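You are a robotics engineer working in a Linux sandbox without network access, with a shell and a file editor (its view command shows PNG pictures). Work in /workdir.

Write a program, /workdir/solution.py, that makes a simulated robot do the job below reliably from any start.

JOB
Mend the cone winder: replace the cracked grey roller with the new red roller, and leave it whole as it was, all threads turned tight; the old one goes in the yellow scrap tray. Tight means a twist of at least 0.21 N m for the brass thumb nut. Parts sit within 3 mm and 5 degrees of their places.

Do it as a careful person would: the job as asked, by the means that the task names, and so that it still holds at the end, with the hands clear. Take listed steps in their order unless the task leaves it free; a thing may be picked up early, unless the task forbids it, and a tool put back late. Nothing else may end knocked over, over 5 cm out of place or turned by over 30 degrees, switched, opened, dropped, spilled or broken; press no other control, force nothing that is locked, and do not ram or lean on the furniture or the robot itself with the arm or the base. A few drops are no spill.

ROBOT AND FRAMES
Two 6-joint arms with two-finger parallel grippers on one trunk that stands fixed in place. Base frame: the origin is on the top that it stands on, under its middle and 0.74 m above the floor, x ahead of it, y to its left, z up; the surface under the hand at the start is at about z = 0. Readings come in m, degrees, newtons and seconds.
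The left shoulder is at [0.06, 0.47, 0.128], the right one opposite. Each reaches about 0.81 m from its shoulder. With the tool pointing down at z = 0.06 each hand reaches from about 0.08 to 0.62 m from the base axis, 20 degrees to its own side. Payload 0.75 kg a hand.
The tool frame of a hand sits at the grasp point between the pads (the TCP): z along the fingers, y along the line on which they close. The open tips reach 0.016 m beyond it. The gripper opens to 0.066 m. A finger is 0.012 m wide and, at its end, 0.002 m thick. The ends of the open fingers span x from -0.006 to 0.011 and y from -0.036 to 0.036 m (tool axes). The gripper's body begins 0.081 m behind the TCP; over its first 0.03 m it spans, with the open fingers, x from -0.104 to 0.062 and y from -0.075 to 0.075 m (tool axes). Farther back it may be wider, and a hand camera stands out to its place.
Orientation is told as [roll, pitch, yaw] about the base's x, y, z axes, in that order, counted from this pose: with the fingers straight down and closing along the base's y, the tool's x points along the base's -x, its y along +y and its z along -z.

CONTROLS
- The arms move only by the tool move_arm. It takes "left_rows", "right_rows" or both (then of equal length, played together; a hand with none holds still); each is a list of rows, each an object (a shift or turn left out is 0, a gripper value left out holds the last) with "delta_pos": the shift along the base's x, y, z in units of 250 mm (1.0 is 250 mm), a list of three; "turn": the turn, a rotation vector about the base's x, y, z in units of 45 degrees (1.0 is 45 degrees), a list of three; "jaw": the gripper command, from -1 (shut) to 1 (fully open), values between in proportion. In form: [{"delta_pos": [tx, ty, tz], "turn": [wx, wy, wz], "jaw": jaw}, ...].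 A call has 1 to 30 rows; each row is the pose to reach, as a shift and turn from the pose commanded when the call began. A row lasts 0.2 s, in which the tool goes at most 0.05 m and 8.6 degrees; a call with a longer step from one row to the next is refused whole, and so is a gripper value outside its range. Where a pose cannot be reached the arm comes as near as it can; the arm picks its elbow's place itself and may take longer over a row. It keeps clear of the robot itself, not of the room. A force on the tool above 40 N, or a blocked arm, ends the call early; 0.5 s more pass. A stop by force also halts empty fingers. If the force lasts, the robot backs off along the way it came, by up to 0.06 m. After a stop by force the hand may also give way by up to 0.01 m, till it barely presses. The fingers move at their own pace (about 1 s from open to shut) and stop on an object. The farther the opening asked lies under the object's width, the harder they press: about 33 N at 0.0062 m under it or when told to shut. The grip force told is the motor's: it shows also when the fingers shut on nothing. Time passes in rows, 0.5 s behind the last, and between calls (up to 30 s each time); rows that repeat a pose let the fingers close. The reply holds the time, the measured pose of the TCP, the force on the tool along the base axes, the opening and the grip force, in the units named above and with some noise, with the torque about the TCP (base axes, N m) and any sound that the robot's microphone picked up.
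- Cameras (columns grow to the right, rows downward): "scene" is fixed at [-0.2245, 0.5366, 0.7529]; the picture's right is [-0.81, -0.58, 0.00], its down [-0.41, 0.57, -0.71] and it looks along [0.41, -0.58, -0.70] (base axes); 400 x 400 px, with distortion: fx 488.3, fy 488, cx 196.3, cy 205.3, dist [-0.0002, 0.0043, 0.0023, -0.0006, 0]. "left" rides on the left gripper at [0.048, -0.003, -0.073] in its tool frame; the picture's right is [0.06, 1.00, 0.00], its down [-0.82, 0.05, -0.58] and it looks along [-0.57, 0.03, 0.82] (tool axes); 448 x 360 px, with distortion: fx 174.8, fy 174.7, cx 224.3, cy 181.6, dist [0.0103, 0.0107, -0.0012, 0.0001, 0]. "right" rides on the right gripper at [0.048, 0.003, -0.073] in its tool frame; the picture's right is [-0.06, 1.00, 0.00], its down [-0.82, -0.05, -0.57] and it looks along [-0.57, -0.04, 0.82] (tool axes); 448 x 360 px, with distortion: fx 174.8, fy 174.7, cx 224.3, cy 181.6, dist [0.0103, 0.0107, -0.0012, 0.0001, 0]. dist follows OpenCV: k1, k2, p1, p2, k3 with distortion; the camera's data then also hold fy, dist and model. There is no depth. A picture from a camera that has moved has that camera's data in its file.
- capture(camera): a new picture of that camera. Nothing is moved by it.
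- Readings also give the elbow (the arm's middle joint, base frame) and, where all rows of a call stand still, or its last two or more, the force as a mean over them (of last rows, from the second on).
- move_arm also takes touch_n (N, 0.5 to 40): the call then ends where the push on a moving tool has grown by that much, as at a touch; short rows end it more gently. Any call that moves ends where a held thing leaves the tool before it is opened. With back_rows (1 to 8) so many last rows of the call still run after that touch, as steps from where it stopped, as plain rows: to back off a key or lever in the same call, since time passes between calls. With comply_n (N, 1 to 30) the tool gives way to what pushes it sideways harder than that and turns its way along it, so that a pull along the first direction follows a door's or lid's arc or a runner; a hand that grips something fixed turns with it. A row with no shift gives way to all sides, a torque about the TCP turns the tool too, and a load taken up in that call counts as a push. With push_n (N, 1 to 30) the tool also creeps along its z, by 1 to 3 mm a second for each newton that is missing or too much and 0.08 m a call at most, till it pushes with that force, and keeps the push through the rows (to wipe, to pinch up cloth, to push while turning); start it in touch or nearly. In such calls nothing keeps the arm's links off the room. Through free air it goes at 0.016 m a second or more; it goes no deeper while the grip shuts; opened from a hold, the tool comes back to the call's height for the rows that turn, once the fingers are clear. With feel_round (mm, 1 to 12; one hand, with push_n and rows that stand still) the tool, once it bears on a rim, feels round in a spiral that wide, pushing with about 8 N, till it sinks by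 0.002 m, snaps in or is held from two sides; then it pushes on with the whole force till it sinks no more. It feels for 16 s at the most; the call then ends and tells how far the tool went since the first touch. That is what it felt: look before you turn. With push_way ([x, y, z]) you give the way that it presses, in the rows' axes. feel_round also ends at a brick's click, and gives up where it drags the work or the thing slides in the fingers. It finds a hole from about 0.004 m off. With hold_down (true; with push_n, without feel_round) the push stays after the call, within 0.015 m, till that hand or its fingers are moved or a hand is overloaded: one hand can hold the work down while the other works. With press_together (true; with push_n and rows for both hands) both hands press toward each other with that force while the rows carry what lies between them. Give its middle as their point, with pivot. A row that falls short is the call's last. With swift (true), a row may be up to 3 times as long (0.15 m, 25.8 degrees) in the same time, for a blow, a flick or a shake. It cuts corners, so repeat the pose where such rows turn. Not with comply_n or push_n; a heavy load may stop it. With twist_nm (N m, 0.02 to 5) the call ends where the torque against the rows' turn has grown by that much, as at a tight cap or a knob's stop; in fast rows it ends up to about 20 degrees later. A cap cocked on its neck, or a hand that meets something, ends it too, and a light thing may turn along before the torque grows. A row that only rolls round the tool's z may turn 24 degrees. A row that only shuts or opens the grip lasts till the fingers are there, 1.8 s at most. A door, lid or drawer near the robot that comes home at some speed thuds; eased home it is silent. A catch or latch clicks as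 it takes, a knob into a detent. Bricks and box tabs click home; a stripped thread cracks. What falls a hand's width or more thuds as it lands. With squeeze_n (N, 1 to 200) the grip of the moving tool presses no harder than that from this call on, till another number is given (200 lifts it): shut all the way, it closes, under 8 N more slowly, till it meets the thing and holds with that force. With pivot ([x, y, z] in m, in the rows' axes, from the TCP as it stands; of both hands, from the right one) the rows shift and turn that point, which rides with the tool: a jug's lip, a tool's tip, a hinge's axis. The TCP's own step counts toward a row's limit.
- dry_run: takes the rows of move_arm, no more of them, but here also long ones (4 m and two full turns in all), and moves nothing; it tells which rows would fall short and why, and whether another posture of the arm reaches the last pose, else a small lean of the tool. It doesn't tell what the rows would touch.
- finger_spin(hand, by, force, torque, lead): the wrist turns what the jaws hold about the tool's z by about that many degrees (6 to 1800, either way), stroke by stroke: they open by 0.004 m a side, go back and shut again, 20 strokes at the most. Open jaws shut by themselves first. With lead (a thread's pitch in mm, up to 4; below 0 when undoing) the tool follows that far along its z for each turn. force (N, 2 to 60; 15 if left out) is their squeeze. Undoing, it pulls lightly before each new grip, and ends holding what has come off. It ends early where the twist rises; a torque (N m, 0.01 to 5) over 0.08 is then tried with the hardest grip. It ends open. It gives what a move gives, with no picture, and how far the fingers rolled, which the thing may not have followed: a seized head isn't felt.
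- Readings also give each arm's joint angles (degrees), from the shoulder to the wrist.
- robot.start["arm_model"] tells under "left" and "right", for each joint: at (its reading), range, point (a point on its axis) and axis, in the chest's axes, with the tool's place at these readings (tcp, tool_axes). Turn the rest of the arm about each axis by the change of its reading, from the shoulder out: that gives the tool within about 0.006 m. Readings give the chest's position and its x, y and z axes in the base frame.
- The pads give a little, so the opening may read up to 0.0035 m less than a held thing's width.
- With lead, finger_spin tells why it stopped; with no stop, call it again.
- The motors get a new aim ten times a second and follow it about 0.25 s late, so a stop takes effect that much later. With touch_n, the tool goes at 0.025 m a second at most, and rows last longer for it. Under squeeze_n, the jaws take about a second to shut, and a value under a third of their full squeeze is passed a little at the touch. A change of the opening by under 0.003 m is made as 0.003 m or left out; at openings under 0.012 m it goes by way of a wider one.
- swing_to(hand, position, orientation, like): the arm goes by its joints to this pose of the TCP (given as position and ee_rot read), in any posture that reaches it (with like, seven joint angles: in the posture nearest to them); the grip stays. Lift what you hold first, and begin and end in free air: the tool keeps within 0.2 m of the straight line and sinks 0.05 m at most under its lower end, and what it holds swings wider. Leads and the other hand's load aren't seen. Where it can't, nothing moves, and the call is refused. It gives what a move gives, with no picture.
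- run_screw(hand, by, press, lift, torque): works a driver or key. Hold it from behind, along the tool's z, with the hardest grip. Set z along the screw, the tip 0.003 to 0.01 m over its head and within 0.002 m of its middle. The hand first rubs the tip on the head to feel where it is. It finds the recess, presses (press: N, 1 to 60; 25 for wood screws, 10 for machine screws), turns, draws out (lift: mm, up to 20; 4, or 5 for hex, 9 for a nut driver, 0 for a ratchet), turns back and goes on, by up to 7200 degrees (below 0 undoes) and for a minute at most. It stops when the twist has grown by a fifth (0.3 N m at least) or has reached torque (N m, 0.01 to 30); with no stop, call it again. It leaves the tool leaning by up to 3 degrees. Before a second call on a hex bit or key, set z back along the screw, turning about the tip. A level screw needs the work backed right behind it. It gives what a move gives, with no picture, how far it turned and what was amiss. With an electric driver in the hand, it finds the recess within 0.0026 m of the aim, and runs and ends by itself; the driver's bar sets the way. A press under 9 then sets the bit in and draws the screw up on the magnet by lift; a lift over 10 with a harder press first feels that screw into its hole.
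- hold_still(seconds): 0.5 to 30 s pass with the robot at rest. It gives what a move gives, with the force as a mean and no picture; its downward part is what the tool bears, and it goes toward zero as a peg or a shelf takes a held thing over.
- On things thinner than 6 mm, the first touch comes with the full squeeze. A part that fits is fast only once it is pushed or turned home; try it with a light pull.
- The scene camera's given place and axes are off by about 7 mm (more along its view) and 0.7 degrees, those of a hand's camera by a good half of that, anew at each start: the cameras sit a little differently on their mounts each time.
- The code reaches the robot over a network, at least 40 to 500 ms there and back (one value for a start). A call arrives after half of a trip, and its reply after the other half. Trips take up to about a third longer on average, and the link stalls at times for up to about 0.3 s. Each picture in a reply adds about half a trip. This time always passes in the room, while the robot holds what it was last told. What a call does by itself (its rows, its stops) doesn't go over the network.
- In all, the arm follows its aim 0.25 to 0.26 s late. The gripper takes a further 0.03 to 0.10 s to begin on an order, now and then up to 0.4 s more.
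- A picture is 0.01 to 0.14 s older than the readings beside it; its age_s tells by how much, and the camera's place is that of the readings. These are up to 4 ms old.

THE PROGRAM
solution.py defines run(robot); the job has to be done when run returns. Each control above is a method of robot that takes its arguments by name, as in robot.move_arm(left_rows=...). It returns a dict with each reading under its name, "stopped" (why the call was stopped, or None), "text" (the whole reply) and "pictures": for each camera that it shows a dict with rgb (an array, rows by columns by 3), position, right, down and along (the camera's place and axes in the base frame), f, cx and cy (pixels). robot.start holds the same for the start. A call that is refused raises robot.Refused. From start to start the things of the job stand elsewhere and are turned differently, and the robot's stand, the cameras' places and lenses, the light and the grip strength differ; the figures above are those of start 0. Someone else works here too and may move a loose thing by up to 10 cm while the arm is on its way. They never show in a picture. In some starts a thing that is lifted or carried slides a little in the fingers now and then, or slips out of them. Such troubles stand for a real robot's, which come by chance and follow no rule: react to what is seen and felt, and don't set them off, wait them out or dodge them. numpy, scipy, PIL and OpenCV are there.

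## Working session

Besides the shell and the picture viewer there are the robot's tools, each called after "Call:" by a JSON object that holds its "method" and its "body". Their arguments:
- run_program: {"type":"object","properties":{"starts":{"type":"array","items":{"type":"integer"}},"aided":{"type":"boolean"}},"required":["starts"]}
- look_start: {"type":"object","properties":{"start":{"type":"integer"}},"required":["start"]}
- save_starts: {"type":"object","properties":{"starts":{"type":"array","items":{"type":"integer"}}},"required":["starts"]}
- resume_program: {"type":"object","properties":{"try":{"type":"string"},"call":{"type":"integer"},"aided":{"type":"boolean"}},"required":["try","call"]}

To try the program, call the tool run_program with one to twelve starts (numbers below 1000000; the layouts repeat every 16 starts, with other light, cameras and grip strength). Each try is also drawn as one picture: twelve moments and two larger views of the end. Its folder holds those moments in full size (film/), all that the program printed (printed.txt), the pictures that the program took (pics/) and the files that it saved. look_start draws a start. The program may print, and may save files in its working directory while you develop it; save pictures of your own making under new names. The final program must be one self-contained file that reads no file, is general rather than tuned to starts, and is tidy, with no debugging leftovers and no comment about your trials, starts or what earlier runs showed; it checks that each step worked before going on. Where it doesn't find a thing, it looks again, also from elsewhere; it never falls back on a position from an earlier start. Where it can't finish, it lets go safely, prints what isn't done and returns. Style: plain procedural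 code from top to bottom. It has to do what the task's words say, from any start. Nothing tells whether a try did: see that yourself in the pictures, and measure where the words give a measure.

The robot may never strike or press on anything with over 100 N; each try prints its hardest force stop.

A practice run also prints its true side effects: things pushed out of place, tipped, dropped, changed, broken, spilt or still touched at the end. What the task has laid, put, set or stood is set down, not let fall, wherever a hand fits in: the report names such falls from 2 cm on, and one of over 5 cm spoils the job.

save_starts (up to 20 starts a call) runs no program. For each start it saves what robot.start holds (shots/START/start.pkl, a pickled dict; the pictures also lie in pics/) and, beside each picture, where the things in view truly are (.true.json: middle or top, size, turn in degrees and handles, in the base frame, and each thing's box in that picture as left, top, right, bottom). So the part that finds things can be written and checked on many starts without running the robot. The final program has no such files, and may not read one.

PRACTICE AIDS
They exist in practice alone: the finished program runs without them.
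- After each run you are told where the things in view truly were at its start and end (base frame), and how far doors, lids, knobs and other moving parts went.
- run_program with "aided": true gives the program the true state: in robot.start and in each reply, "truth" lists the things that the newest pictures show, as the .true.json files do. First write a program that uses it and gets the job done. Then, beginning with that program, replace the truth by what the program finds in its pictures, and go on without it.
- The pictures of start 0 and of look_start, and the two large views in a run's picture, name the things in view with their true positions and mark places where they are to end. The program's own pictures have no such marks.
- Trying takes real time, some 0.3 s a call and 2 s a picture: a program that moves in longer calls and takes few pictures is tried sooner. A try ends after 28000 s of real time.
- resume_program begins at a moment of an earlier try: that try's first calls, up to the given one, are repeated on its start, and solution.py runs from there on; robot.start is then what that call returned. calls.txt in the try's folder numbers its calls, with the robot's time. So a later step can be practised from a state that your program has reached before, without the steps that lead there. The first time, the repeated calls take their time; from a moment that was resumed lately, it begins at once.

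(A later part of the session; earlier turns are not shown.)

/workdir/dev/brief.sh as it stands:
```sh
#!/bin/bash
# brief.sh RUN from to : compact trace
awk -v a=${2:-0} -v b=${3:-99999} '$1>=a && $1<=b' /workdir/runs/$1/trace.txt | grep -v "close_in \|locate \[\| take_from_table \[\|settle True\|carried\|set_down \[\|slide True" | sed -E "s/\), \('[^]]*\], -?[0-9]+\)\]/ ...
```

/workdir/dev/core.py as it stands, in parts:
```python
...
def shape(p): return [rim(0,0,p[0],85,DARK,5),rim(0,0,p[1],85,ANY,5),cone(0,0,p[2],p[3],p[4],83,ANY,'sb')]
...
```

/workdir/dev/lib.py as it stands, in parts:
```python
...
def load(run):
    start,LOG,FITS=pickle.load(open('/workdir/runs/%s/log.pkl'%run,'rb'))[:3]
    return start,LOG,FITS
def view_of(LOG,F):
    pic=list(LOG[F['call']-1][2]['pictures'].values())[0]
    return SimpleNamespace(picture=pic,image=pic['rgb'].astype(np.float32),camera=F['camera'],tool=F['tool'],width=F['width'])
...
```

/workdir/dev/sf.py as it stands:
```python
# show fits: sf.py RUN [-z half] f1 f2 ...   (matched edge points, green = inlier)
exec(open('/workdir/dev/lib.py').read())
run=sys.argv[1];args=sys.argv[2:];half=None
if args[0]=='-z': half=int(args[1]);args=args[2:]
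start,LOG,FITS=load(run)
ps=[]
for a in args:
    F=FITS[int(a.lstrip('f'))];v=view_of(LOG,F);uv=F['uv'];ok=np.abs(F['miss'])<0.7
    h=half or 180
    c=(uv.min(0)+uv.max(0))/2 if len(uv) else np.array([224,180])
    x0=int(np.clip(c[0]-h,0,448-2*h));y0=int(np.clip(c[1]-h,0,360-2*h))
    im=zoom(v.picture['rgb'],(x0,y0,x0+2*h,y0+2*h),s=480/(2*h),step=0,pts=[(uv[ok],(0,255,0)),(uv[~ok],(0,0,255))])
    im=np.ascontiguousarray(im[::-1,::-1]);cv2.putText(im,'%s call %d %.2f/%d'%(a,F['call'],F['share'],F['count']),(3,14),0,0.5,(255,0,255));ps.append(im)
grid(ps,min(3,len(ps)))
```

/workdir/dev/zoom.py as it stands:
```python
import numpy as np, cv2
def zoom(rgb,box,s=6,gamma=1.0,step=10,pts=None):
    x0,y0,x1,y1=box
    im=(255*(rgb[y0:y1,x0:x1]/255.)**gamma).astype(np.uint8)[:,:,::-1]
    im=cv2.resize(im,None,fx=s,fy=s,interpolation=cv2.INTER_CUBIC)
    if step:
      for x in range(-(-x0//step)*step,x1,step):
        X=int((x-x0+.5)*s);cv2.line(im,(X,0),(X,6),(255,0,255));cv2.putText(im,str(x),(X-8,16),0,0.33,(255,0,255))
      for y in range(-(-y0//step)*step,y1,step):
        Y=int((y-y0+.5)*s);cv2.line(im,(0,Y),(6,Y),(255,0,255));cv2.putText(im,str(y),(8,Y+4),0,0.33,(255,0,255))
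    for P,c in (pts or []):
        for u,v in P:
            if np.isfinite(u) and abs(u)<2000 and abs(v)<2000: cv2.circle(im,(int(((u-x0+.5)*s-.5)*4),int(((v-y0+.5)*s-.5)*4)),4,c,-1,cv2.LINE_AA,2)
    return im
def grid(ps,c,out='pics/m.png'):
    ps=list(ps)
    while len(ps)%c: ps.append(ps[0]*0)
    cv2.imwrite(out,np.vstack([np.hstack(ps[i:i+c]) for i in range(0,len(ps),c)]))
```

Call:
{"method": "run_program", "body": {"starts": [1,2,5,6]}}

```text
start 1: the program ran to its end; ended at 2582 s after 1379 calls; force stops 0; side effects: none; picture: runs/037_start1/film.png
truly, at the start (base frame, m): blue winder base middle [0.139, -0.036, 0.052], turned -95.0 degrees; crank wheel middle [0.143, 0.009, 0.043], turned -95.0 degrees; new red roller middle [0.174, -0.286, 0.03], turned -99.0 degrees; bridge bar middle [0.136, -0.064, 0.044], turned -95.0 degrees; cream winding core middle [0.136, -0.064, 0.099], turned -95.0 degrees; brass thumb nut middle [0.089, -0.06, 0.055], turned -95.0 degrees; brass thumb nut middle [0.183, -0.068, 0.055], turned -95.0 degrees; cracked grey roller middle [0.136, -0.064, 0.042], turned -95.0 degrees; scrap top [0.175, 0.286, 0.004], turned -82.0 degrees; cone winder leaflet middle [0.43, -0.048, 0.133], turned -100.0 degrees; spares board middle [0.174, -0.286, 0.003], turned -99.0 degrees; yellow scrap tray middle [0.175, 0.286, 0.013], turned -82.0 degrees
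truly, at the end (base frame, m): blue winder base middle [0.138, -0.042, 0.052], turned -96.0 degrees; crank wheel middle [0.143, 0.002, 0.043], turned -96.0 degrees; new red roller middle [0.136, -0.069, 0.042], turned -116.0 degrees; bridge bar middle [0.135, -0.069, 0.044], turned -96.0 degrees; cream winding core middle [0.136, -0.069, 0.099], turned -111.0 degrees; brass thumb nut middle [0.089, -0.064, 0.055], turned 124.0 degrees; brass thumb nut middle [0.182, -0.074, 0.055], turned 108.0 degrees; cracked grey roller middle [0.176, 0.287, 0.028], turned 45.0 degrees; scrap top [0.175, 0.286, 0.004], turned -82.0 degrees; yellow scrap tray middle [0.175, 0.286, 0.013], turned -82.0 degrees; spares board middle [0.174, -0.287, 0.003], turned -99.0 degrees; blue towel middle [0.29, 0.516, 0.026], its own corners [[0.234, 0.43, 0.009], [0.267, 0.485, 0.001], [0.325, 0.6, 0.001], [0.23, 0.48, 0.014]], 16% lying open; cone winder leaflet middle [0.43, -0.048, 0.133], turned -100.0 degrees
 230   !! DROP far nut at [185. -70.  86.]
 232   XX go_over: the far nut slipped
Trouble: the far nut slipped.
 523   !! DROP bar at [ 202. -340.  110.]
 525   XX go_over: the bar slipped
Trouble: the bar slipped.
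 608  !! DROP grey roller at [131.   7. 110.]
 610  XX go_over: the grey roller slipped
Trouble: the grey roller slipped.
 622     !! move_arm t=1217.1 stopped=None left hand out of reach, approached as far as the arm can: row 7 (row 7: the arm would meet the robot's body
 624     !! move_arm t=1219.0 stopped=None left hand out of reach, approached as far as the arm can: row 1 (row 1: the arm would meet the robot's body
 646   XX take_from_table: the grey roller is not to be seen in the hand
Trouble: the grey roller is not to be seen in the hand.
 681   !! DROP red roller at [ 175. -292.   23.]
 683   XX take_from_table: the red roller slipped
Trouble: the red roller slipped.
The far nut is tight: the wrist read 0.43 N m.
The near nut is tight: the wrist read 0.49 N m.
1314   !! DROP core at [ 282. -420.   94.]
1315   !! move_arm t=2471.8 stopped=None heard: thud
1316   XX go_over: the core slipped
Trouble: the core slipped.
The winder is mended.
cpu 42.3 calls 1379 pics 177

start 2: the program ran to its end; ended at 1367 s after 676 calls; force stops 0; side effects: none; picture: runs/037_start2/film.png
truly, at the start (base frame, m): blue winder base middle [0.175, -0.07, 0.052], turned -71.0 degrees; crank wheel middle [0.161, -0.028, 0.043], turned -71.0 degrees; new red roller middle [0.112, -0.291, 0.03], turned -78.0 degrees; bridge bar middle [0.184, -0.096, 0.044], turned -71.0 degrees; cream winding core middle [0.184, -0.096, 0.099], turned -71.0 degrees; brass thumb nut middle [0.139, -0.112, 0.055], turned -71.0 degrees; brass thumb nut middle [0.228, -0.081, 0.055], turned -71.0 degrees; cracked grey roller middle [0.184, -0.096, 0.042], turned -71.0 degrees; scrap top [0.104, 0.259, 0.004], turned -129.0 degrees; blue towel middle [0.29, 0.516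, 0.026], its own corners [[0.234, 0.43, 0.009], [0.267, 0.485, 0.001], [0.325, 0.6, 0.001], [0.23, 0.48, 0.014]], 16% lying open; cone winder leaflet middle [0.434, -0.06, 0.133], turned -84.0 degrees; spares board middle [0.112, -0.291, 0.003], turned -78.0 degrees; yellow scrap tray middle [0.104, 0.259, 0.013], turned -129.0 degrees
truly, at the end (base frame, m): blue winder base middle [0.174, -0.072, 0.052], turned -72.0 degrees; crank wheel middle [0.16, -0.029, 0.043], turned -72.0 degrees; new red roller middle [0.112, -0.291, 0.03], turned -78.0 degrees; bridge bar middle [0.183, -0.098, 0.044], turned -72.0 degrees; cream winding core middle [0.387, -0.536, 0.043], turned -89.0 degrees; brass thumb nut middle [0.141, -0.162, 0.027], turned -140.0 degrees; brass thumb nut middle [0.3, -0.467, 0.008], turned 23.0 degrees; cracked grey roller middle [0.183, -0.098, 0.042], turned -72.0 degrees; scrap top [0.104, 0.259, 0.004], turned -129.0 degrees; blue towel middle [0.29, 0.516, 0.026], its own corners [[0.234, 0.43, 0.009], [0.267, 0.485, 0.001], [0.325, 0.6, 0.001], [0.23, 0.48, 0.014]], 16% lying open; spares board middle [0.112, -0.291, 0.003], turned -78.0 degrees; yellow scrap tray middle [0.104, 0.259, 0.013], turned -129.0 degrees; cone winder leaflet middle [0.434, -0.06, 0.133], turned -84.0 degrees
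 225   !! DROP far nut at [ 193. -313.  111.]
 226   !! move_arm t=483.1 stopped=None heard: thud
 227   XX go_over: the far nut slipped
Trouble: the far nut slipped.
 300   XX take_from_table: the far nut is not where it was
Trouble: the far nut is not where it was.
 312   XX take_from_table: the far nut is not where it was
Trouble: the far nut is not where it was.
 523   XX look: the winder is not where it was
Trouble: the winder is not where it was.
 565   !! move_arm t=1138.4 stopped=stopped in row 11 (right hand): the held thing left the tool; the commanded pose is now the measured one stopped i
 565   XX go_over: the near nut slipped
Trouble: the near nut slipped.
 594    XX locate: the near nut is not to be seen within reach
Trouble: the near nut is not to be seen within reach.
 623    XX locate: the near nut is not to be seen within reach
Trouble: the near nut is not to be seen within reach.
 650    XX locate: the near nut is not to be seen within reach
Trouble: the near nut is not to be seen within reach.
 674    XX locate: the near nut is not to be seen within reach
Trouble: the near nut is not to be seen within reach.
Not done: unscrew the near nut; take off the bar; calibrate the left arm; put the grey roller in the tray; fit the red roller; put the bar back; screw the far nut tight; screw the near nut tight; put the cone core back; take the hand away.
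cpu 35.3 calls 676 pics 122

start 5: the program ran to its end; ended at 1169 s after 605 calls; force stops 2, the hardest at 40 N; side effects: cw worn was dropped, not set down; picture: runs/037_start5/film.png
truly, at the start (base frame, m): blue winder base middle [0.158, 0.001, 0.052], turned -75.0 degrees; crank wheel middle [0.146, 0.045, 0.043], turned -75.0 degrees; new red roller middle [0.165, -0.223, 0.03], turned -112.0 degrees; bridge bar middle [0.165, -0.025, 0.044], turned -75.0 degrees; cream winding core middle [0.165, -0.025, 0.099], turned -75.0 degrees; brass thumb nut middle [0.119, -0.037, 0.055], turned -75.0 degrees; brass thumb nut middle [0.21, -0.013, 0.055], turned -75.0 degrees; cracked grey roller middle [0.165, -0.025, 0.042], turned -75.0 degrees; scrap top [0.123, 0.271, 0.004], turned -84.0 degrees; cone winder leaflet middle [0.416, -0.078, 0.133], turned -78.0 degrees; spares board middle [0.165, -0.223, 0.003], turned -112.0 degrees; yellow scrap tray middle [0.123, 0.271, 0.013], turned -84.0 degrees
truly, at the end (base frame, m): blue winder base middle [0.157, 0.0, 0.052], turned -76.0 degrees; crank wheel middle [0.147, 0.042, 0.044], turned -75.0 degrees; new red roller middle [0.165, -0.223, 0.03], turned -112.0 degrees; bridge bar middle [0.371, -0.566, 0.004], turned -91.0 degrees; cream winding core middle [0.447, -0.497, 0.043], turned -90.0 degrees; brass thumb nut middle [0.361, -0.477, 0.008], turned -115.0 degrees; brass thumb nut middle [0.303, -0.476, 0.008], turned -113.0 degrees; cracked grey roller middle [0.161, 0.003, 0.05], turned -12.0 degrees; scrap top [0.123, 0.271, 0.004], turned -84.0 degrees; yellow scrap tray middle [0.123, 0.271, 0.013], turned -84.0 degrees; spares board middle [0.165, -0.223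, 0.003], turned -112.0 degrees; cone winder leaflet middle [0.416, -0.078, 0.133], turned -78.0 degrees
 495  !! DROP grey roller at [163. -16. 105.]
 497  XX go_over: the grey roller slipped
Trouble: the grey roller slipped.
 527    XX locate: the grey roller is not to be seen within reach
Trouble: the grey roller is not to be seen within reach.
 534     !! move_arm t=1056.6 stopped=None left hand out of reach, approached as far as the arm can: row 8 (row 8: the arm would meet the robot's body
 543     !! move_arm t=1073.3 stopped=None left hand out of reach, approached as far as the arm can: row 11 (row 11: the arm would meet the robot's bo
 557     !! move_arm t=1076.9 stopped=stopped in row 5 (left hand): the force on the tool passed its limit at 40 N (the readings are from after the st
 557     XX go_over: the left arm was stopped: stopped in row 5 (left hand): the force on the tool passed its limit at 40 N (the readings are from aft
Trouble: the left arm was stopped: stopped in row 5 (left hand): the force on the tool passed its limit at 40 N (the readings are from after the stop) (hand on the robot's body); the commanded pose is now the measured one.
 558  !! move_arm t=1078.6 stopped=stopped in row 6 (left hand): the force on the tool passed its limit at 40 N (the readings are from after the stop)
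 558  XX go_over: the left arm was stopped: stopped in row 6 (left hand): the force on the tool passed its limit at 40 N (the readings are from after 
Trouble: the left arm was stopped: stopped in row 6 (left hand): the force on the tool passed its limit at 40 N (the readings are from after the stop) (hand on the robot's body); the commanded pose is now the measured one.
 569     !! move_arm t=1098.1 stopped=None left hand out of reach, approached as far as the arm can: row 9 (row 9: the arm would meet the robot's body
 587    XX locate: the grey roller is not to be seen within reach
Trouble: the grey roller is not to be seen within reach.
 604    XX locate: the grey roller is not to be seen within reach
Trouble: the grey roller is not to be seen within reach.
Not done: put the grey roller in the tray; fit the red roller; put the bar back; screw the far nut tight; screw the near nut tight; put the cone core back; take the hand away.
cpu 52.9 calls 605 pics 104

start 6: the program ran to its end; ended at 792 s after 416 calls; force stops 0; side effects: none; picture: runs/037_start6/film.png
truly, at the start (base frame, m): blue winder base middle [0.145, -0.085, 0.052], turned -82.0 degrees; crank wheel middle [0.139, -0.04, 0.043], turned -82.0 degrees; new red roller middle [0.038, -0.288, 0.03], turned -92.0 degrees; bridge bar middle [0.149, -0.112, 0.044], turned -82.0 degrees; cream winding core middle [0.149, -0.112, 0.099], turned -82.0 degrees; brass thumb nut middle [0.102, -0.118, 0.055], turned -82.0 degrees; brass thumb nut middle [0.195, -0.106, 0.055], turned -82.0 degrees; cracked grey roller middle [0.149, -0.112, 0.042], turned -82.0 degrees; scrap top [0.039, 0.25, 0.004], turned -85.0 degrees; blue towel middle [0.24, 0.516, 0.026], its own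 corners [[0.184, 0.43, 0.009], [0.217, 0.485, 0.001], [0.275, 0.6, 0.001], [0.18, 0.48, 0.014]], 16% lying open; cone winder leaflet middle [0.373, -0.115, 0.133], turned -87.0 degrees; spares board middle [0.038, -0.288, 0.003], turned -92.0 degrees
truly, at the end (base frame, m): blue winder base middle [0.144, -0.086, 0.052], turned -83.0 degrees; crank wheel middle [0.139, -0.041, 0.043], turned -83.0 degrees; new red roller middle [0.038, -0.288, 0.03], turned -92.0 degrees; bridge bar middle [0.148, -0.113, 0.044], turned -83.0 degrees; cream winding core middle [0.395, -0.551, 0.043], turned -79.0 degrees; brass thumb nut middle [0.101, -0.119, 0.055], turned -83.0 degrees; cracked grey roller middle [0.147, -0.113, 0.042], turned -82.0 degrees; scrap top [0.039, 0.25, 0.004], turned -85.0 degrees; blue towel middle [0.24, 0.516, 0.026], its own corners [[0.184, 0.43, 0.009], [0.217, 0.485, 0.001], [0.275, 0.6, 0.001], [0.18, 0.48, 0.014]], 16% lying open; yellow scrap tray middle [0.039, 0.25, 0.013], turned -85.0 degrees; spares board middle [0.038, -0.288, 0.003], turned -92.0 degrees; cone winder leaflet middle [0.373, -0.115, 0.133], turned -87.0 degrees
  53    !! DROP core at [ 138. -108.   94.]
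  55    XX draw_off: the core slipped
Trouble: the core slipped.
 291   !! DROP far nut at [ 182. -131.  110.]
 293   XX go_over: the far nut slipped
Trouble: the far nut slipped.
 322    XX locate: the far nut is not to be seen within reach
Trouble: the far nut is not to be seen within reach.
 348    XX locate: the far nut is not to be seen within reach
Trouble: the far nut is not to be seen within reach.
 370    XX locate: the far nut is not to be seen within reach
Trouble: the far nut is not to be seen within reach.
 392    XX locate: the far nut is not to be seen within reach
Trouble: the far nut is not to be seen within reach.
 414    XX locate: the far nut is not to be seen within reach
Trouble: the far nut is not to be seen within reach.
Not done: unscrew the far nut; unscrew the near nut; take off the bar; calibrate the left arm; put the grey roller in the tray; fit the red roller; put the bar back; screw the far nut tight; screw the near nut tight; put the cone core back; take the hand away.
cpu 28.9 calls 416 pics 88
```

```bash
cd /workdir && dev/brief.sh 037_start2 270 330 230; dev/brief.sh 037_start2 510 596 230; cat dev/pic.py
```

```text
 278 took upturned nut f249 0.76/41 grip [8.3 -0.6 4.5 | 0.6 -40.2 0.3] w 25.2
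 278 lay_on_turning_spot [far nut]
 286 slide False [1.3 -0.8 -5.0 | -0.2 -0.2 -0.2] w 25.2 F [-18 14 5] b 2.7 Tz -0.16
 291 loose [(nut on its rim, [498, -630, 5], 88)] best [f251 0.36/20 z7, f257 0.33/18 z9, f263 0.31/17 z8, f269 0.22/7 z16, f275 0.12/4 z16]
 294 loose [(nut on its rim, [498, -627, -1], 90)..] best [f281 0.40/26 z-2, f287 0.43/28 z1, f293 0.34/22 z-0, f299 0.82/31 z-1, f305 0.68/26 z-2]
 297 loose [(nut on its rim, [498, -627, -2], 91)..] best [f311 0.33/25 z-4, f318 0.33/25 z-1, f323 0.30/23 z-1, f329 0.85/41 z-2, f338 0.74/35 z-3]
 300 XX take_from_table: the far nut is not where it was
 300 recover [far nut]
 300 park [far nut]
 303 loose [(nut on its rim, [498, -628, 0], 91)..] best [f343 0.38/20 z-1, f349 0.37/19 z1, f355 0.33/17 z-0, f361 0.83/25 z0, f367 0.77/23 z-0]
 306 loose [(nut on its rim, [498, -627, -2], 92)..] best [f373 0.41/26 z-3, f379 0.43/28 z0, f386 0.38/25 z-2, f391 0.82/32 z-2, f397 0.76/29 z-3]
 309 loose [(nut on its rim, [498, -627, -2], 91)..] best [f403 0.34/26 z-4, f409 0.32/25 z-1, f416 0.34/26 z-2, f421 0.92/44 z-2, f428 0.75/36 z-3]
 312 XX take_from_table: the far nut is not where it was
 312 recover [far nut]
 312 park [far nut]
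 315 loose [(nut on its rim, [499, -628, -1], 92)..] best [f435 0.42/22 z-1, f441 0.42/22 z2, f447 0.35/18 z-0, f453 0.93/28 z-1, f459 0.70/21 z-2]
 318 loose [(nut on its rim, [498, -627, -2], 91)..] best [f466 0.38/25 z-3, f471 0.38/25 z-1, f477 0.37/24 z-2, f483 0.82/32 z-2, f490 0.72/28 z-4]
 321 loose [(nut on its rim, [498, -627, -2], 91)..] best [f495 0.33/26 z-4, f503 0.33/25 z-2, f507 0.33/26 z-1, f513 0.84/41 z-2, f519 0.76/37 z-3]
 510 roll True [-0.0 0.1 6.8 | -0.3 0.4 44.9] w 25.0 F [ 0 -2 0] b 0.0 Tz -0.08
 514 roll True [1.0 0.5 8.2 | -0.3 0.4 44.7] w 25.0 F [1 2 0] b 0.0 Tz -0.02
 516 look f632 0.80/189 W [189.8 -103.0 0.4 | 0.1 -0.0 -72.5]
 519 roll True [-0.3 0.5 6.2 | 0.2 0.5 44.5] w 25.0 F [-1 -3 0] b 0.0 Tz -0.04
 523 XX look: the winder is not where it was
 523 recover [near nut]
 527 look f636 0.69/174 W [190.0 -103.2 0.3 | 0.1 0.3 -72.4]
 529 look f637 0.66/182 W [189.9 -103.1 0.3 | 0.1 0.3 -72.4]
 529 seat near nut f640 0.86/64 [0.1 0.4 5.6 | -0.3 0.1 0]
 529 park [near nut]
 529 unscrew [near nut]
 531 look f641 0.73/201 W [189.9 -103.0 0.3 | 0.1 0.3 -72.4]
 533 look f642 0.67/178 W [189.8 -103.0 0.4 | 0.1 0.2 -72.5]
 541 roll True [-0.4 0.1 5.3 | 0.1 0.2 45.1] w 25.0 F [-2 -7 -1] b 0.0 Tz -0.03
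 545 roll True [0.2 0.7 5.8 | -0.1 -0.2 44.8] w 25.0 F [ 0 -3 0] b 0.0 Tz -0.05
 549 roll True [-0.2 0.3 6.2 | 0.3 0.3 44.3] w 25.0 F [ 0 -1 -1] b 0.0 Tz -0.10
 551 look f643 0.82/196 W [189.7 -103.1 0.6 | 0.2 0.0 -72.4]
 554 roll True [-0.0 -0.2 6.3 | 0.3 0.4 44.7] w 25.0 F [ -2 -10 0] b 0.3 Tz -0.13
 558 look f645 0.65/154 W [189.3 -102.6 0.8 | -0.1 -0.1 -72.7] held 0.91/60 grip [0.4 -0.8 -1.0 | -0.1 -0.1 0] seat [0.4 -1.4 5.2 | 0.1 -0.2 0.2]
 558 draw_off 
 564 look f648 0.60/140 W [189.7 -102.6 0.8 | 0.2 0.1 -72.6] held 0.56/129 grip [0.5 -0.8 -1.1 | -0.0 -0.4 0] seat [-0.2 -0.4 17.5 | -0.3 0.3 0]
 565 !! move_arm t=1138.4 stopped=stopped in row 11 (right hand): the held thing left the tool; the commanded pose is now the measured one stopped in row 11 (right hand): the held thing left the tool; the commanded pose is now the
 565 XX go_over: the near nut slipped
 565 recover [near nut]
 569 look f649 0.68/180 W [189.8 -103.2 0.3 | 0.1 0.2 -72.5]
 571 look f650 0.72/200 W [189.8 -103.1 0.3 | 0.1 0.2 -72.5]
 571 seat near nut f653 0.14/11 False
 571 park [near nut]
 573 loose [] best [f654 0.00/0 z0, f660 0.00/0 z0, f666 0.00/0 z0, f672 0.00/0 z0, f678 0.00/0 z0]
 575 loose [(nut on its rim, [146, -159, -3], 129)..] best [f684 0.00/0 z0, f690 0.00/0 z0, f696 0.00/0 z0, f702 0.00/0 z0, f708 0.00/0 z0]
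 577 loose [(nut on its rim, [147, -162, -1], 129)..] best [f714 0.48/23 z-6, f720 0.44/21 z-4, f726 0.27/13 z-5, f732 0.79/22 z-1, f738 0.31/9 z-1]
 577 no reach
 579 loose [] best [f744 0.16/8 z0, f750 0.18/9 z0, f756 0.14/7 z0, f762 0.48/14 z-0, f768 0.48/14 z-0]
 581 loose [] best [f778 0.55/31 z11, f785 0.60/33 z9, f786 0.10/5 z0, f792 0.45/13 z0, f798 0.45/13 z2]
 583 loose [(nut on its rim, [146, -164, -0], 129)..] best [f804 0.15/6 z2, f810 0.32/12 z2, f816 0.15/6 z-0, f822 0.18/4 z-2, f828 0.00/0 z0]
 585 loose [(nut on its rim, [146, -160, 4], 134)..] best [f834 0.00/0 z0, f840 0.00/0 z0, f846 0.00/0 z0, f852 0.00/0 z0, f858 0.00/0 z0]
 587 loose [] best [f864 0.21/11 z2, f870 0.22/11 z2, f876 0.20/10 z3, f882 0.45/13 z1, f888 0.48/14 z0]
 589 loose [(nut on its rim, [141, 174, -6], 135)] best [f894 0.00/0 z0, f900 0.00/0 z0, f906 0.00/0 z0, f912 0.00/0 z0, f918 0.00/0 z0]
 591 loose [] best [f925 0.38/25 z-2, f930 0.30/17 z-10, f936 0.00/0 z-6, f942 0.35/15 z-5, f948 0.00/0 z-6]
 594 loose [] best [f955 0.81/30 z-7, f961 0.76/28 z-5, f966 0.00/0 z0, f972 0.00/0 z0, f978 0.00/0 z0]
 594 XX locate: the near nut is not to be seen within reach
 594 recover [near nut]
 594 park [near nut]
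# pic.py RUN call... : raw pictures (turned 180) side by side
exec(open('/workdir/dev/lib.py').read())
st,LOG,F=load(sys.argv[1]);ps=[]
for c in map(int,sys.argv[2:]):
    while LOG[c-1][0]!='capture': c+=1
    im=np.ascontiguousarray(list(LOG[c-1][2]['pictures'].values())[0]['rgb'][::-1,::-1,::-1]);cv2.putText(im,str(c),(3,14),0,0.5,(255,0,255));ps.append(im)
grid(ps,min(3,len(ps)))
```

```bash
cd /workdir && grep -n "survey\|look f" runs/037_start2/trace.txt | cut -c1-200 | awk 'NR<8 || NR%5==0' | head -24; python3 dev/sf.py 037_start2 f632 f634 f650 f732 f778 f341
```

```text
3:  22  survey True right mount [4.7 0.3 -0.4 | -0.1 -0.3 -0.1] zeros [-0.   -0.18  0.39 -2.53 -1.28  0.71] shares [0.89, 0.89, 0.87, 0.93, 0.87, 0.89, 0.79, 0.86]
9:  32   look f44 1.00/285 W [191.7 -101.7 0.2 | 0.1 -0.1 -71.7]
10:  34   look f45 0.99/266 W [191.5 -102.2 0.3 | 0.2 -0.1 -71.6]
13:  41   look f47 1.00/165 W [191.4 -102.0 0.3 | 0.1 -0.0 -71.9] held 0.95/133 grip [1.8 -0.9 -0.4 | -0.1 -0.4 -0.1] seat [0.9 -1.0 -0.4 | 0.0 -0.2 -0.3]
16:  50    look f49 1.00/165 W [192.0 -102.3 0.2 | 0.1 -0.0 -71.8] held 0.92/129 grip [1.9 -0.8 -0.4 | -0.0 -0.6 -0.1] seat [2.3 -0.7 51.6 | -0.3 -0.5 -0.0]
23:  66   look f53 0.99/293 W [190.9 -101.9 -0.0 | -0.1 0.1 -71.6]
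24:  68   look f54 1.00/308 W [191.1 -102.0 0.2 | -0.2 0.1 -71.6]
39: 134   look f57 0.99/248 W [190.3 -102.5 0.4 | 0.4 0.1 -72.0]
62: 222    look f64 0.99/308 W [189.4 -103.5 0.4 | -0.1 0.2 -72.4] held 0.94/64 grip [0.8 -0.6 -0.5 | 0.5 0.0 0.1] seat [1.4 0.2 16.9 | -0.3 0.6 0.1]
158: 439   look f629 0.78/189 W [190.1 -103.1 0.5 | 0.2 -0.0 -72.6]
181: 529  look f637 0.66/182 W [189.9 -103.1 0.3 | 0.1 0.3 -72.4]
196: 564    look f648 0.60/140 W [189.7 -102.6 0.8 | 0.2 0.1 -72.6] held 0.56/129 grip [0.5 -0.8 -1.1 | -0.0 -0.4 0.0] seat [-0.2 -0.4 17.5 | -0.3 0.3 0.0]
```

View /workdir/pics/m.png

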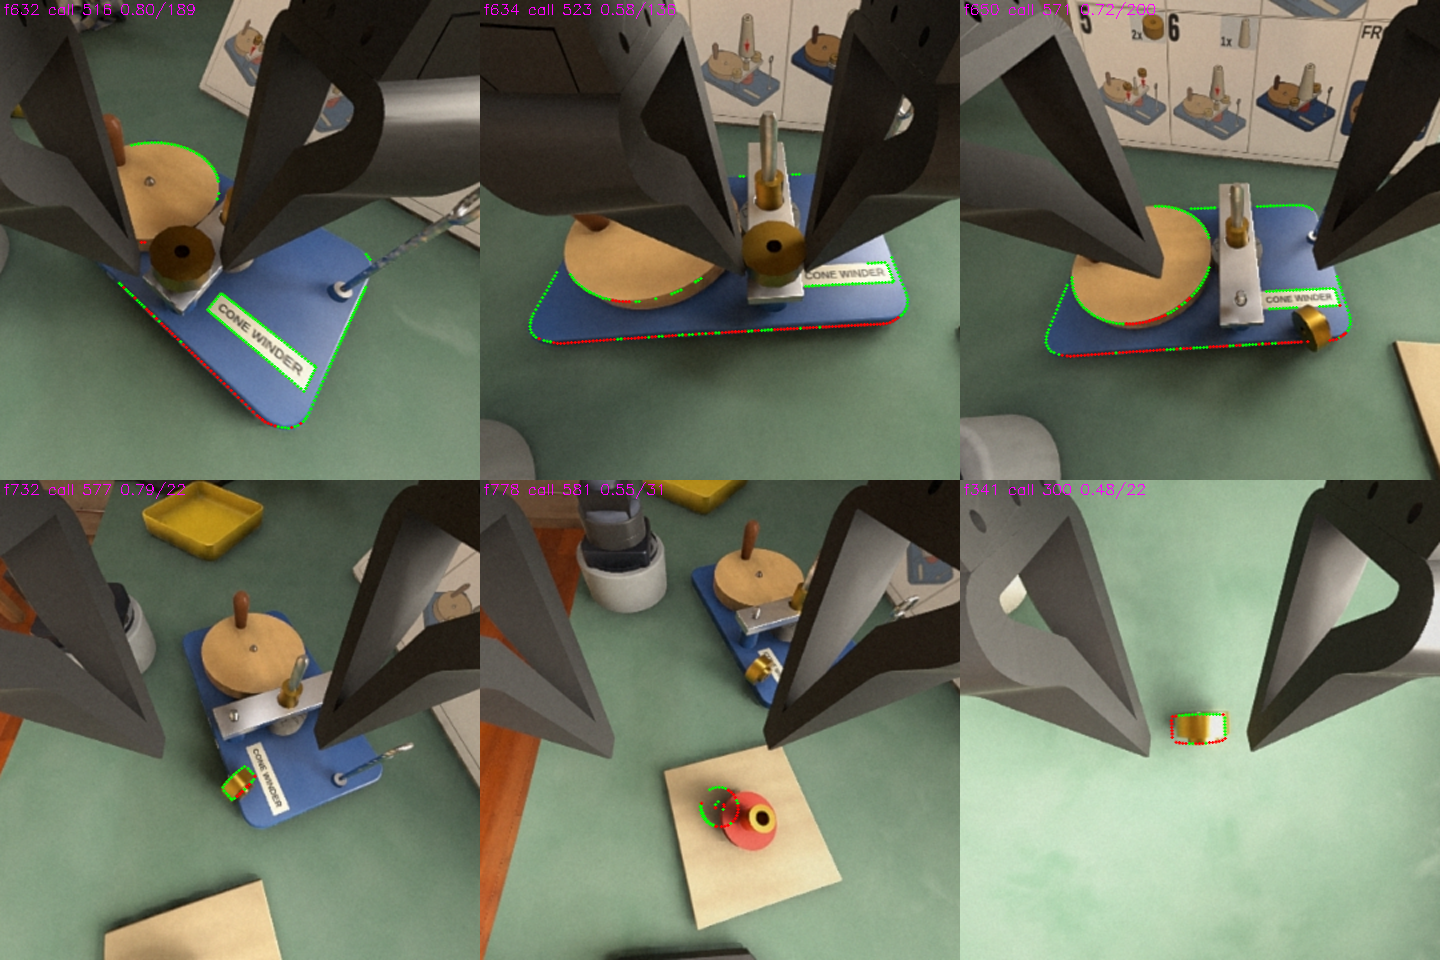

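```bash
cd /workdir && dev/brief.sh 037_start5 495 560 170 | grep -v "^ *[0-9]* \(recover\|scrap\)" | head -30; python3 dev/pic.py 037_start5 499 506 && cp pics/m.png pics/a.png;  python3 dev/pic.py 037_start6 295 300 308 312 316 320 && python3 -c "
import cv2,numpy as np
a=cv2.imread('pics/a.png');b=cv2.imread('pics/m.png')
print(a.shape,b.shape)
a=np.hstack([a,np.zeros((a.shape[0],b.shape[1]-a.shape[1],3),np.uint8)]);cv2.imwrite('pics/m.png',np.vstack([a,b]))"
```

```text
 495 !! DROP grey roller at [163. -16. 105.]
 497 XX go_over: the grey roller slipped
 500 look f118 0.95/260 W [164.0 -30.6 -0.1 | -0.0 0.2 -76.5]
 502 look f119 0.95/313 W [164.0 -30.5 0.1 | -0.1 0.2 -76.5]
 502 seat grey roller f121 0.11/8 False
 506 loose [(lying roller, [163, -32, 3], 94)..] best [f128 0.40/27 z-0, f136 0.55/35 z-5, f140 0.00/0 z0, f147 0.56/35 z3, f152 0.00/0 z0]
 507 reach yaw -86 tilt 30
 510 loose [] best [f159 0.36/37 z-2, f164 0.30/36 z7, f170 0.00/0 z3, f178 0.48/32 z7, f182 0.00/0 z3]
 513 loose [(roller on its rim, [163, -30, -7], 93)..] best [f189 0.22/26 z3, f195 0.60/35 z-7, f200 0.00/0 z0, f207 0.38/30 z6, f212 0.00/0 z0]
 515 loose [(lying roller, [164, -33, -3], 94)..] best [f219 0.31/30 z-10, f225 0.57/43 z-7, f230 0.00/0 z-7, f238 0.54/38 z-3, f242 0.00/0 z-7]
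 515 no reach
 517 loose [] best [f250 0.28/29 z-10, f255 0.49/48 z-11, f263 0.48/48 z-34, f267 0.45/35 z-16, f274 0.47/43 z-11]
 519 loose [] best [f280 0.25/26 z-7, f287 0.38/32 z-1, f290 0.34/29 z-17, f296 0.52/44 z-18, f302 0.48/41 z-15]
 521 loose [(lying roller, [143, -95, -2], 103)] best [f308 0.17/11 z-7, f314 0.08/4 z1, f320 0.00/0 z0, f326 0.22/11 z1, f332 0.00/0 z0]
 523 loose [] best [f338 0.24/15 z1, f344 0.32/16 z3, f350 0.00/0 z0, f356 0.32/15 z1, f362 0.00/0 z0]
 525 loose [(roller on its rim, [292, 109, -2], 12)..] best [f368 0.00/0 z0, f374 0.00/0 z0, f380 0.00/0 z0, f386 0.00/0 z0, f392 0.00/0 z0]
 527 loose [] best [f398 0.11/8 z-8, f404 0.33/22 z1, f410 0.21/15 z-1, f416 0.14/9 z-1, f422 0.12/8 z-4]
 527 XX locate: the grey roller is not to be seen within reach
 531 loose [(lying roller, [163, -31, 5], 93)..] best [f434 0.42/27 z-3, f443 0.57/37 z-6, f446 0.00/0 z0, f453 0.59/37 z5, f458 0.00/0 z0]
 531 no reach
 533 loose [(lying roller, [0, -35, 5], 101)..] best [f468 0.23/26 z-1, f472 0.53/31 z-7, f476 0.00/0 z0, f483 0.41/32 z5, f488 0.00/0 z0]
 534 !! move_arm t=1056.6 stopped=None left hand out of reach, approached as far as the arm can: row 8 (row 8: the arm would meet the robots body; short by 0.005 m and 0.
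 535 loose [] best [f494 0.22/19 z14, f505 0.36/29 z9, f506 0.14/11 z7, f513 0.39/28 z6, f518 0.07/5 z10]
 537 loose [] best [f525 0.26/30 z-5, f532 0.49/30 z-14, f536 0.00/0 z-7, f542 0.48/39 z5, f548 0.00/0 z-7]
 540 loose [] best [f555 0.29/31 z-7, f562 0.51/47 z-14, f568 0.35/29 z0, f576 0.40/40 z4, f578 0.48/47 z-13]
 542 loose [(roller on its rim, [-23, 27, 3], -89)..] best [f584 0.25/16 z-4, f591 0.41/26 z-3, f596 0.00/0 z0, f602 0.18/9 z2, f608 0.00/0 z0]
 543 !! move_arm t=1073.3 stopped=None left hand out of reach, approached as far as the arm can: row 11 (row 11: the arm would meet the robots body; short by 0.014 m and 
 544 loose [(lying roller, [-18, 22, 0], -87)] best [f614 0.20/10 z-1, f624 0.44/25 z3, f626 0.08/4 z1, f632 0.51/22 z0, f638 0.16/7 z-0]
 556 no reach
 557 !! move_arm t=1076.9 stopped=stopped in row 5 (left hand): the force on the tool passed its limit at 40 N (the readings are from after the stop) (hand on the robots 
(360, 896, 3) (720, 1344, 3)
```

View /workdir/pics/m.png

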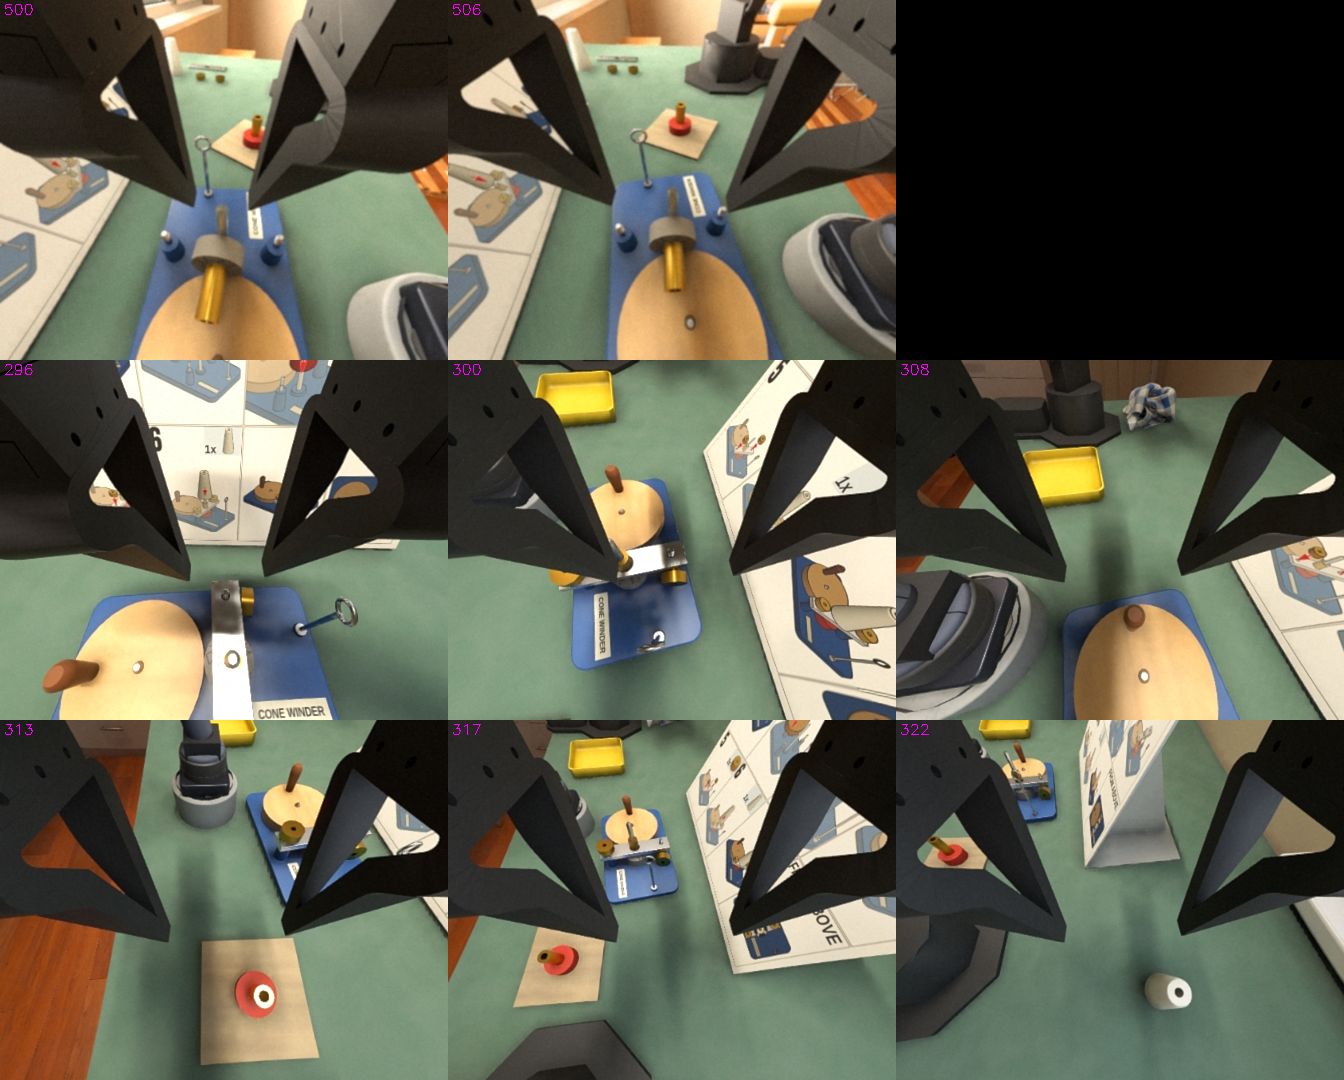

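```bash
cd /workdir && for r in runs/02[124]_* runs/035_* runs/037_*; do echo -n "$r: "; grep -o "look f[0-9]* [0-9.]*/[0-9]*" $r/trace.txt | awk '{print $3}' | sort | head -4 | tr '\n' ' '; echo -n " | mincount "; grep -o "look f[0-9]* [0-9.]*/[0-9]*" $r/trace.txt | awk '{print $3}' | sort -t/ -k2 -n | head -2 | tr '\n' ' '; echo; done; python3 - <<'E'
exec(open('/workdir/dev/lib.py').read())
st,LOG,F=load('037_start2')
f=F[634];v=view_of(LOG,f)
print(np.c_[f['uv'],f['miss']][-90::4])
from zoom import zoom
im=zoom(v.picture['rgb'],(130,80,290,140),s=8,step=0,pts=[(f['uv'],(0,0,255))])
cv2.imwrite('/workdir/pics/m.png',np.ascontiguousarray(im[::-1,::-1]))
E
```

```text
runs/021_start0: 0.78/139 0.82/132 0.89/213 0.90/249  | mincount 0.82/132 0.78/139 
runs/021_start1: 0.61/135 0.63/143 0.66/147 0.67/153  | mincount 0.61/135 0.63/143 
runs/021_start2: 0.60/127 0.61/132 0.61/144 0.62/147  | mincount 0.60/127 0.61/132 
runs/021_start3: 0.62/133 0.65/159 0.65/160 0.65/165  | mincount 0.85/121 0.62/133 
runs/021_start4: 0.64/126 0.64/126 0.69/134 0.70/136  | mincount 0.64/126 0.64/126 
runs/021_start5: 0.61/126 0.61/127 0.65/163 0.66/132  | mincount 0.61/126 0.61/127 
runs/022_start0: 0.75/138 0.79/183 0.80/127 0.81/213  | mincount 0.80/127 0.75/138 
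runs/022_start4: 0.65/128 0.65/132 0.66/126 0.67/135  | mincount 0.66/126 0.65/128 
runs/022_start7: 0.62/89 0.64/92 0.67/100 0.67/116  | mincount 0.62/89 0.64/92 
runs/022_start9: 0.73/174 0.77/183 0.81/221 0.85/214  | mincount 0.98/152 0.98/166 
runs/024_start0: 0.76/120 0.76/123 0.77/168 0.80/136  | mincount 0.76/120 0.76/123 
runs/024_start10: 0.74/179 0.82/173 0.82/189 0.82/219  | mincount 0.99/132 0.99/145 
runs/024_start11: 0.61/142 0.65/157 0.73/179 0.73/189  | mincount 0.61/142 1.00/143 
runs/024_start9: 0.65/152 0.70/165 0.71/193 0.76/184  | mincount 0.91/141 0.91/147 
runs/035_start12: 0.69/175 0.75/107 0.78/105 0.78/109  | mincount 0.78/105 0.75/107 
runs/035_start14: 0.68/136 0.77/195 0.85/176 0.87/229  | mincount 0.68/136 0.99/150 
runs/035_start15: 0.74/122 0.74/127 0.82/216 0.83/219  | mincount 0.74/122 0.74/127 
runs/035_start16: 0.74/135 0.75/140 0.77/133 0.78/176  | mincount 0.77/133 0.74/135 
runs/037_start1: 0.63/141 0.65/144 0.66/148 0.68/149  | mincount 0.63/141 0.65/144 
runs/037_start2: 0.60/140 0.65/154 0.66/182 0.67/178  | mincount 0.60/140 0.65/154 
runs/037_start5: 0.67/135 0.69/169 0.74/152 0.75/201  | mincount 0.67/135 0.74/152 
runs/037_start6: 0.93/195 0.95/194 0.95/195 0.95/205  | mincount 1.00/145 1.00/146 
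[[336.07 105.46   1.2 ]
 [325.73 106.16   1.7 ]
 [315.48 106.83   1.11]
 [305.31 107.48   1.7 ]
 [295.21 108.12  -0.09]
 [285.18 108.74  -0.03]
 [275.21 109.34  -0.44]
 [265.29 109.93   0.07]
 [255.41 110.51  -0.98]
 [245.59 111.07  -0.71]
 [235.8  111.63  -0.72]
 [226.05 112.18  -0.68]
 [216.34 112.72   1.39]
 [206.66 113.25  -0.83]
 [197.01 113.77   2.2 ]
 [187.39 114.28   1.22]
 [177.79 114.78   2.2 ]
 [168.22 115.27   2.2 ]
 [158.66 115.76   2.2 ]
 [149.11 116.23   2.2 ]
 [139.5  117.06   2.2 ]
 [391.69 103.08   0.2 ]
 [131.03 121.28   0.7 ]]
```

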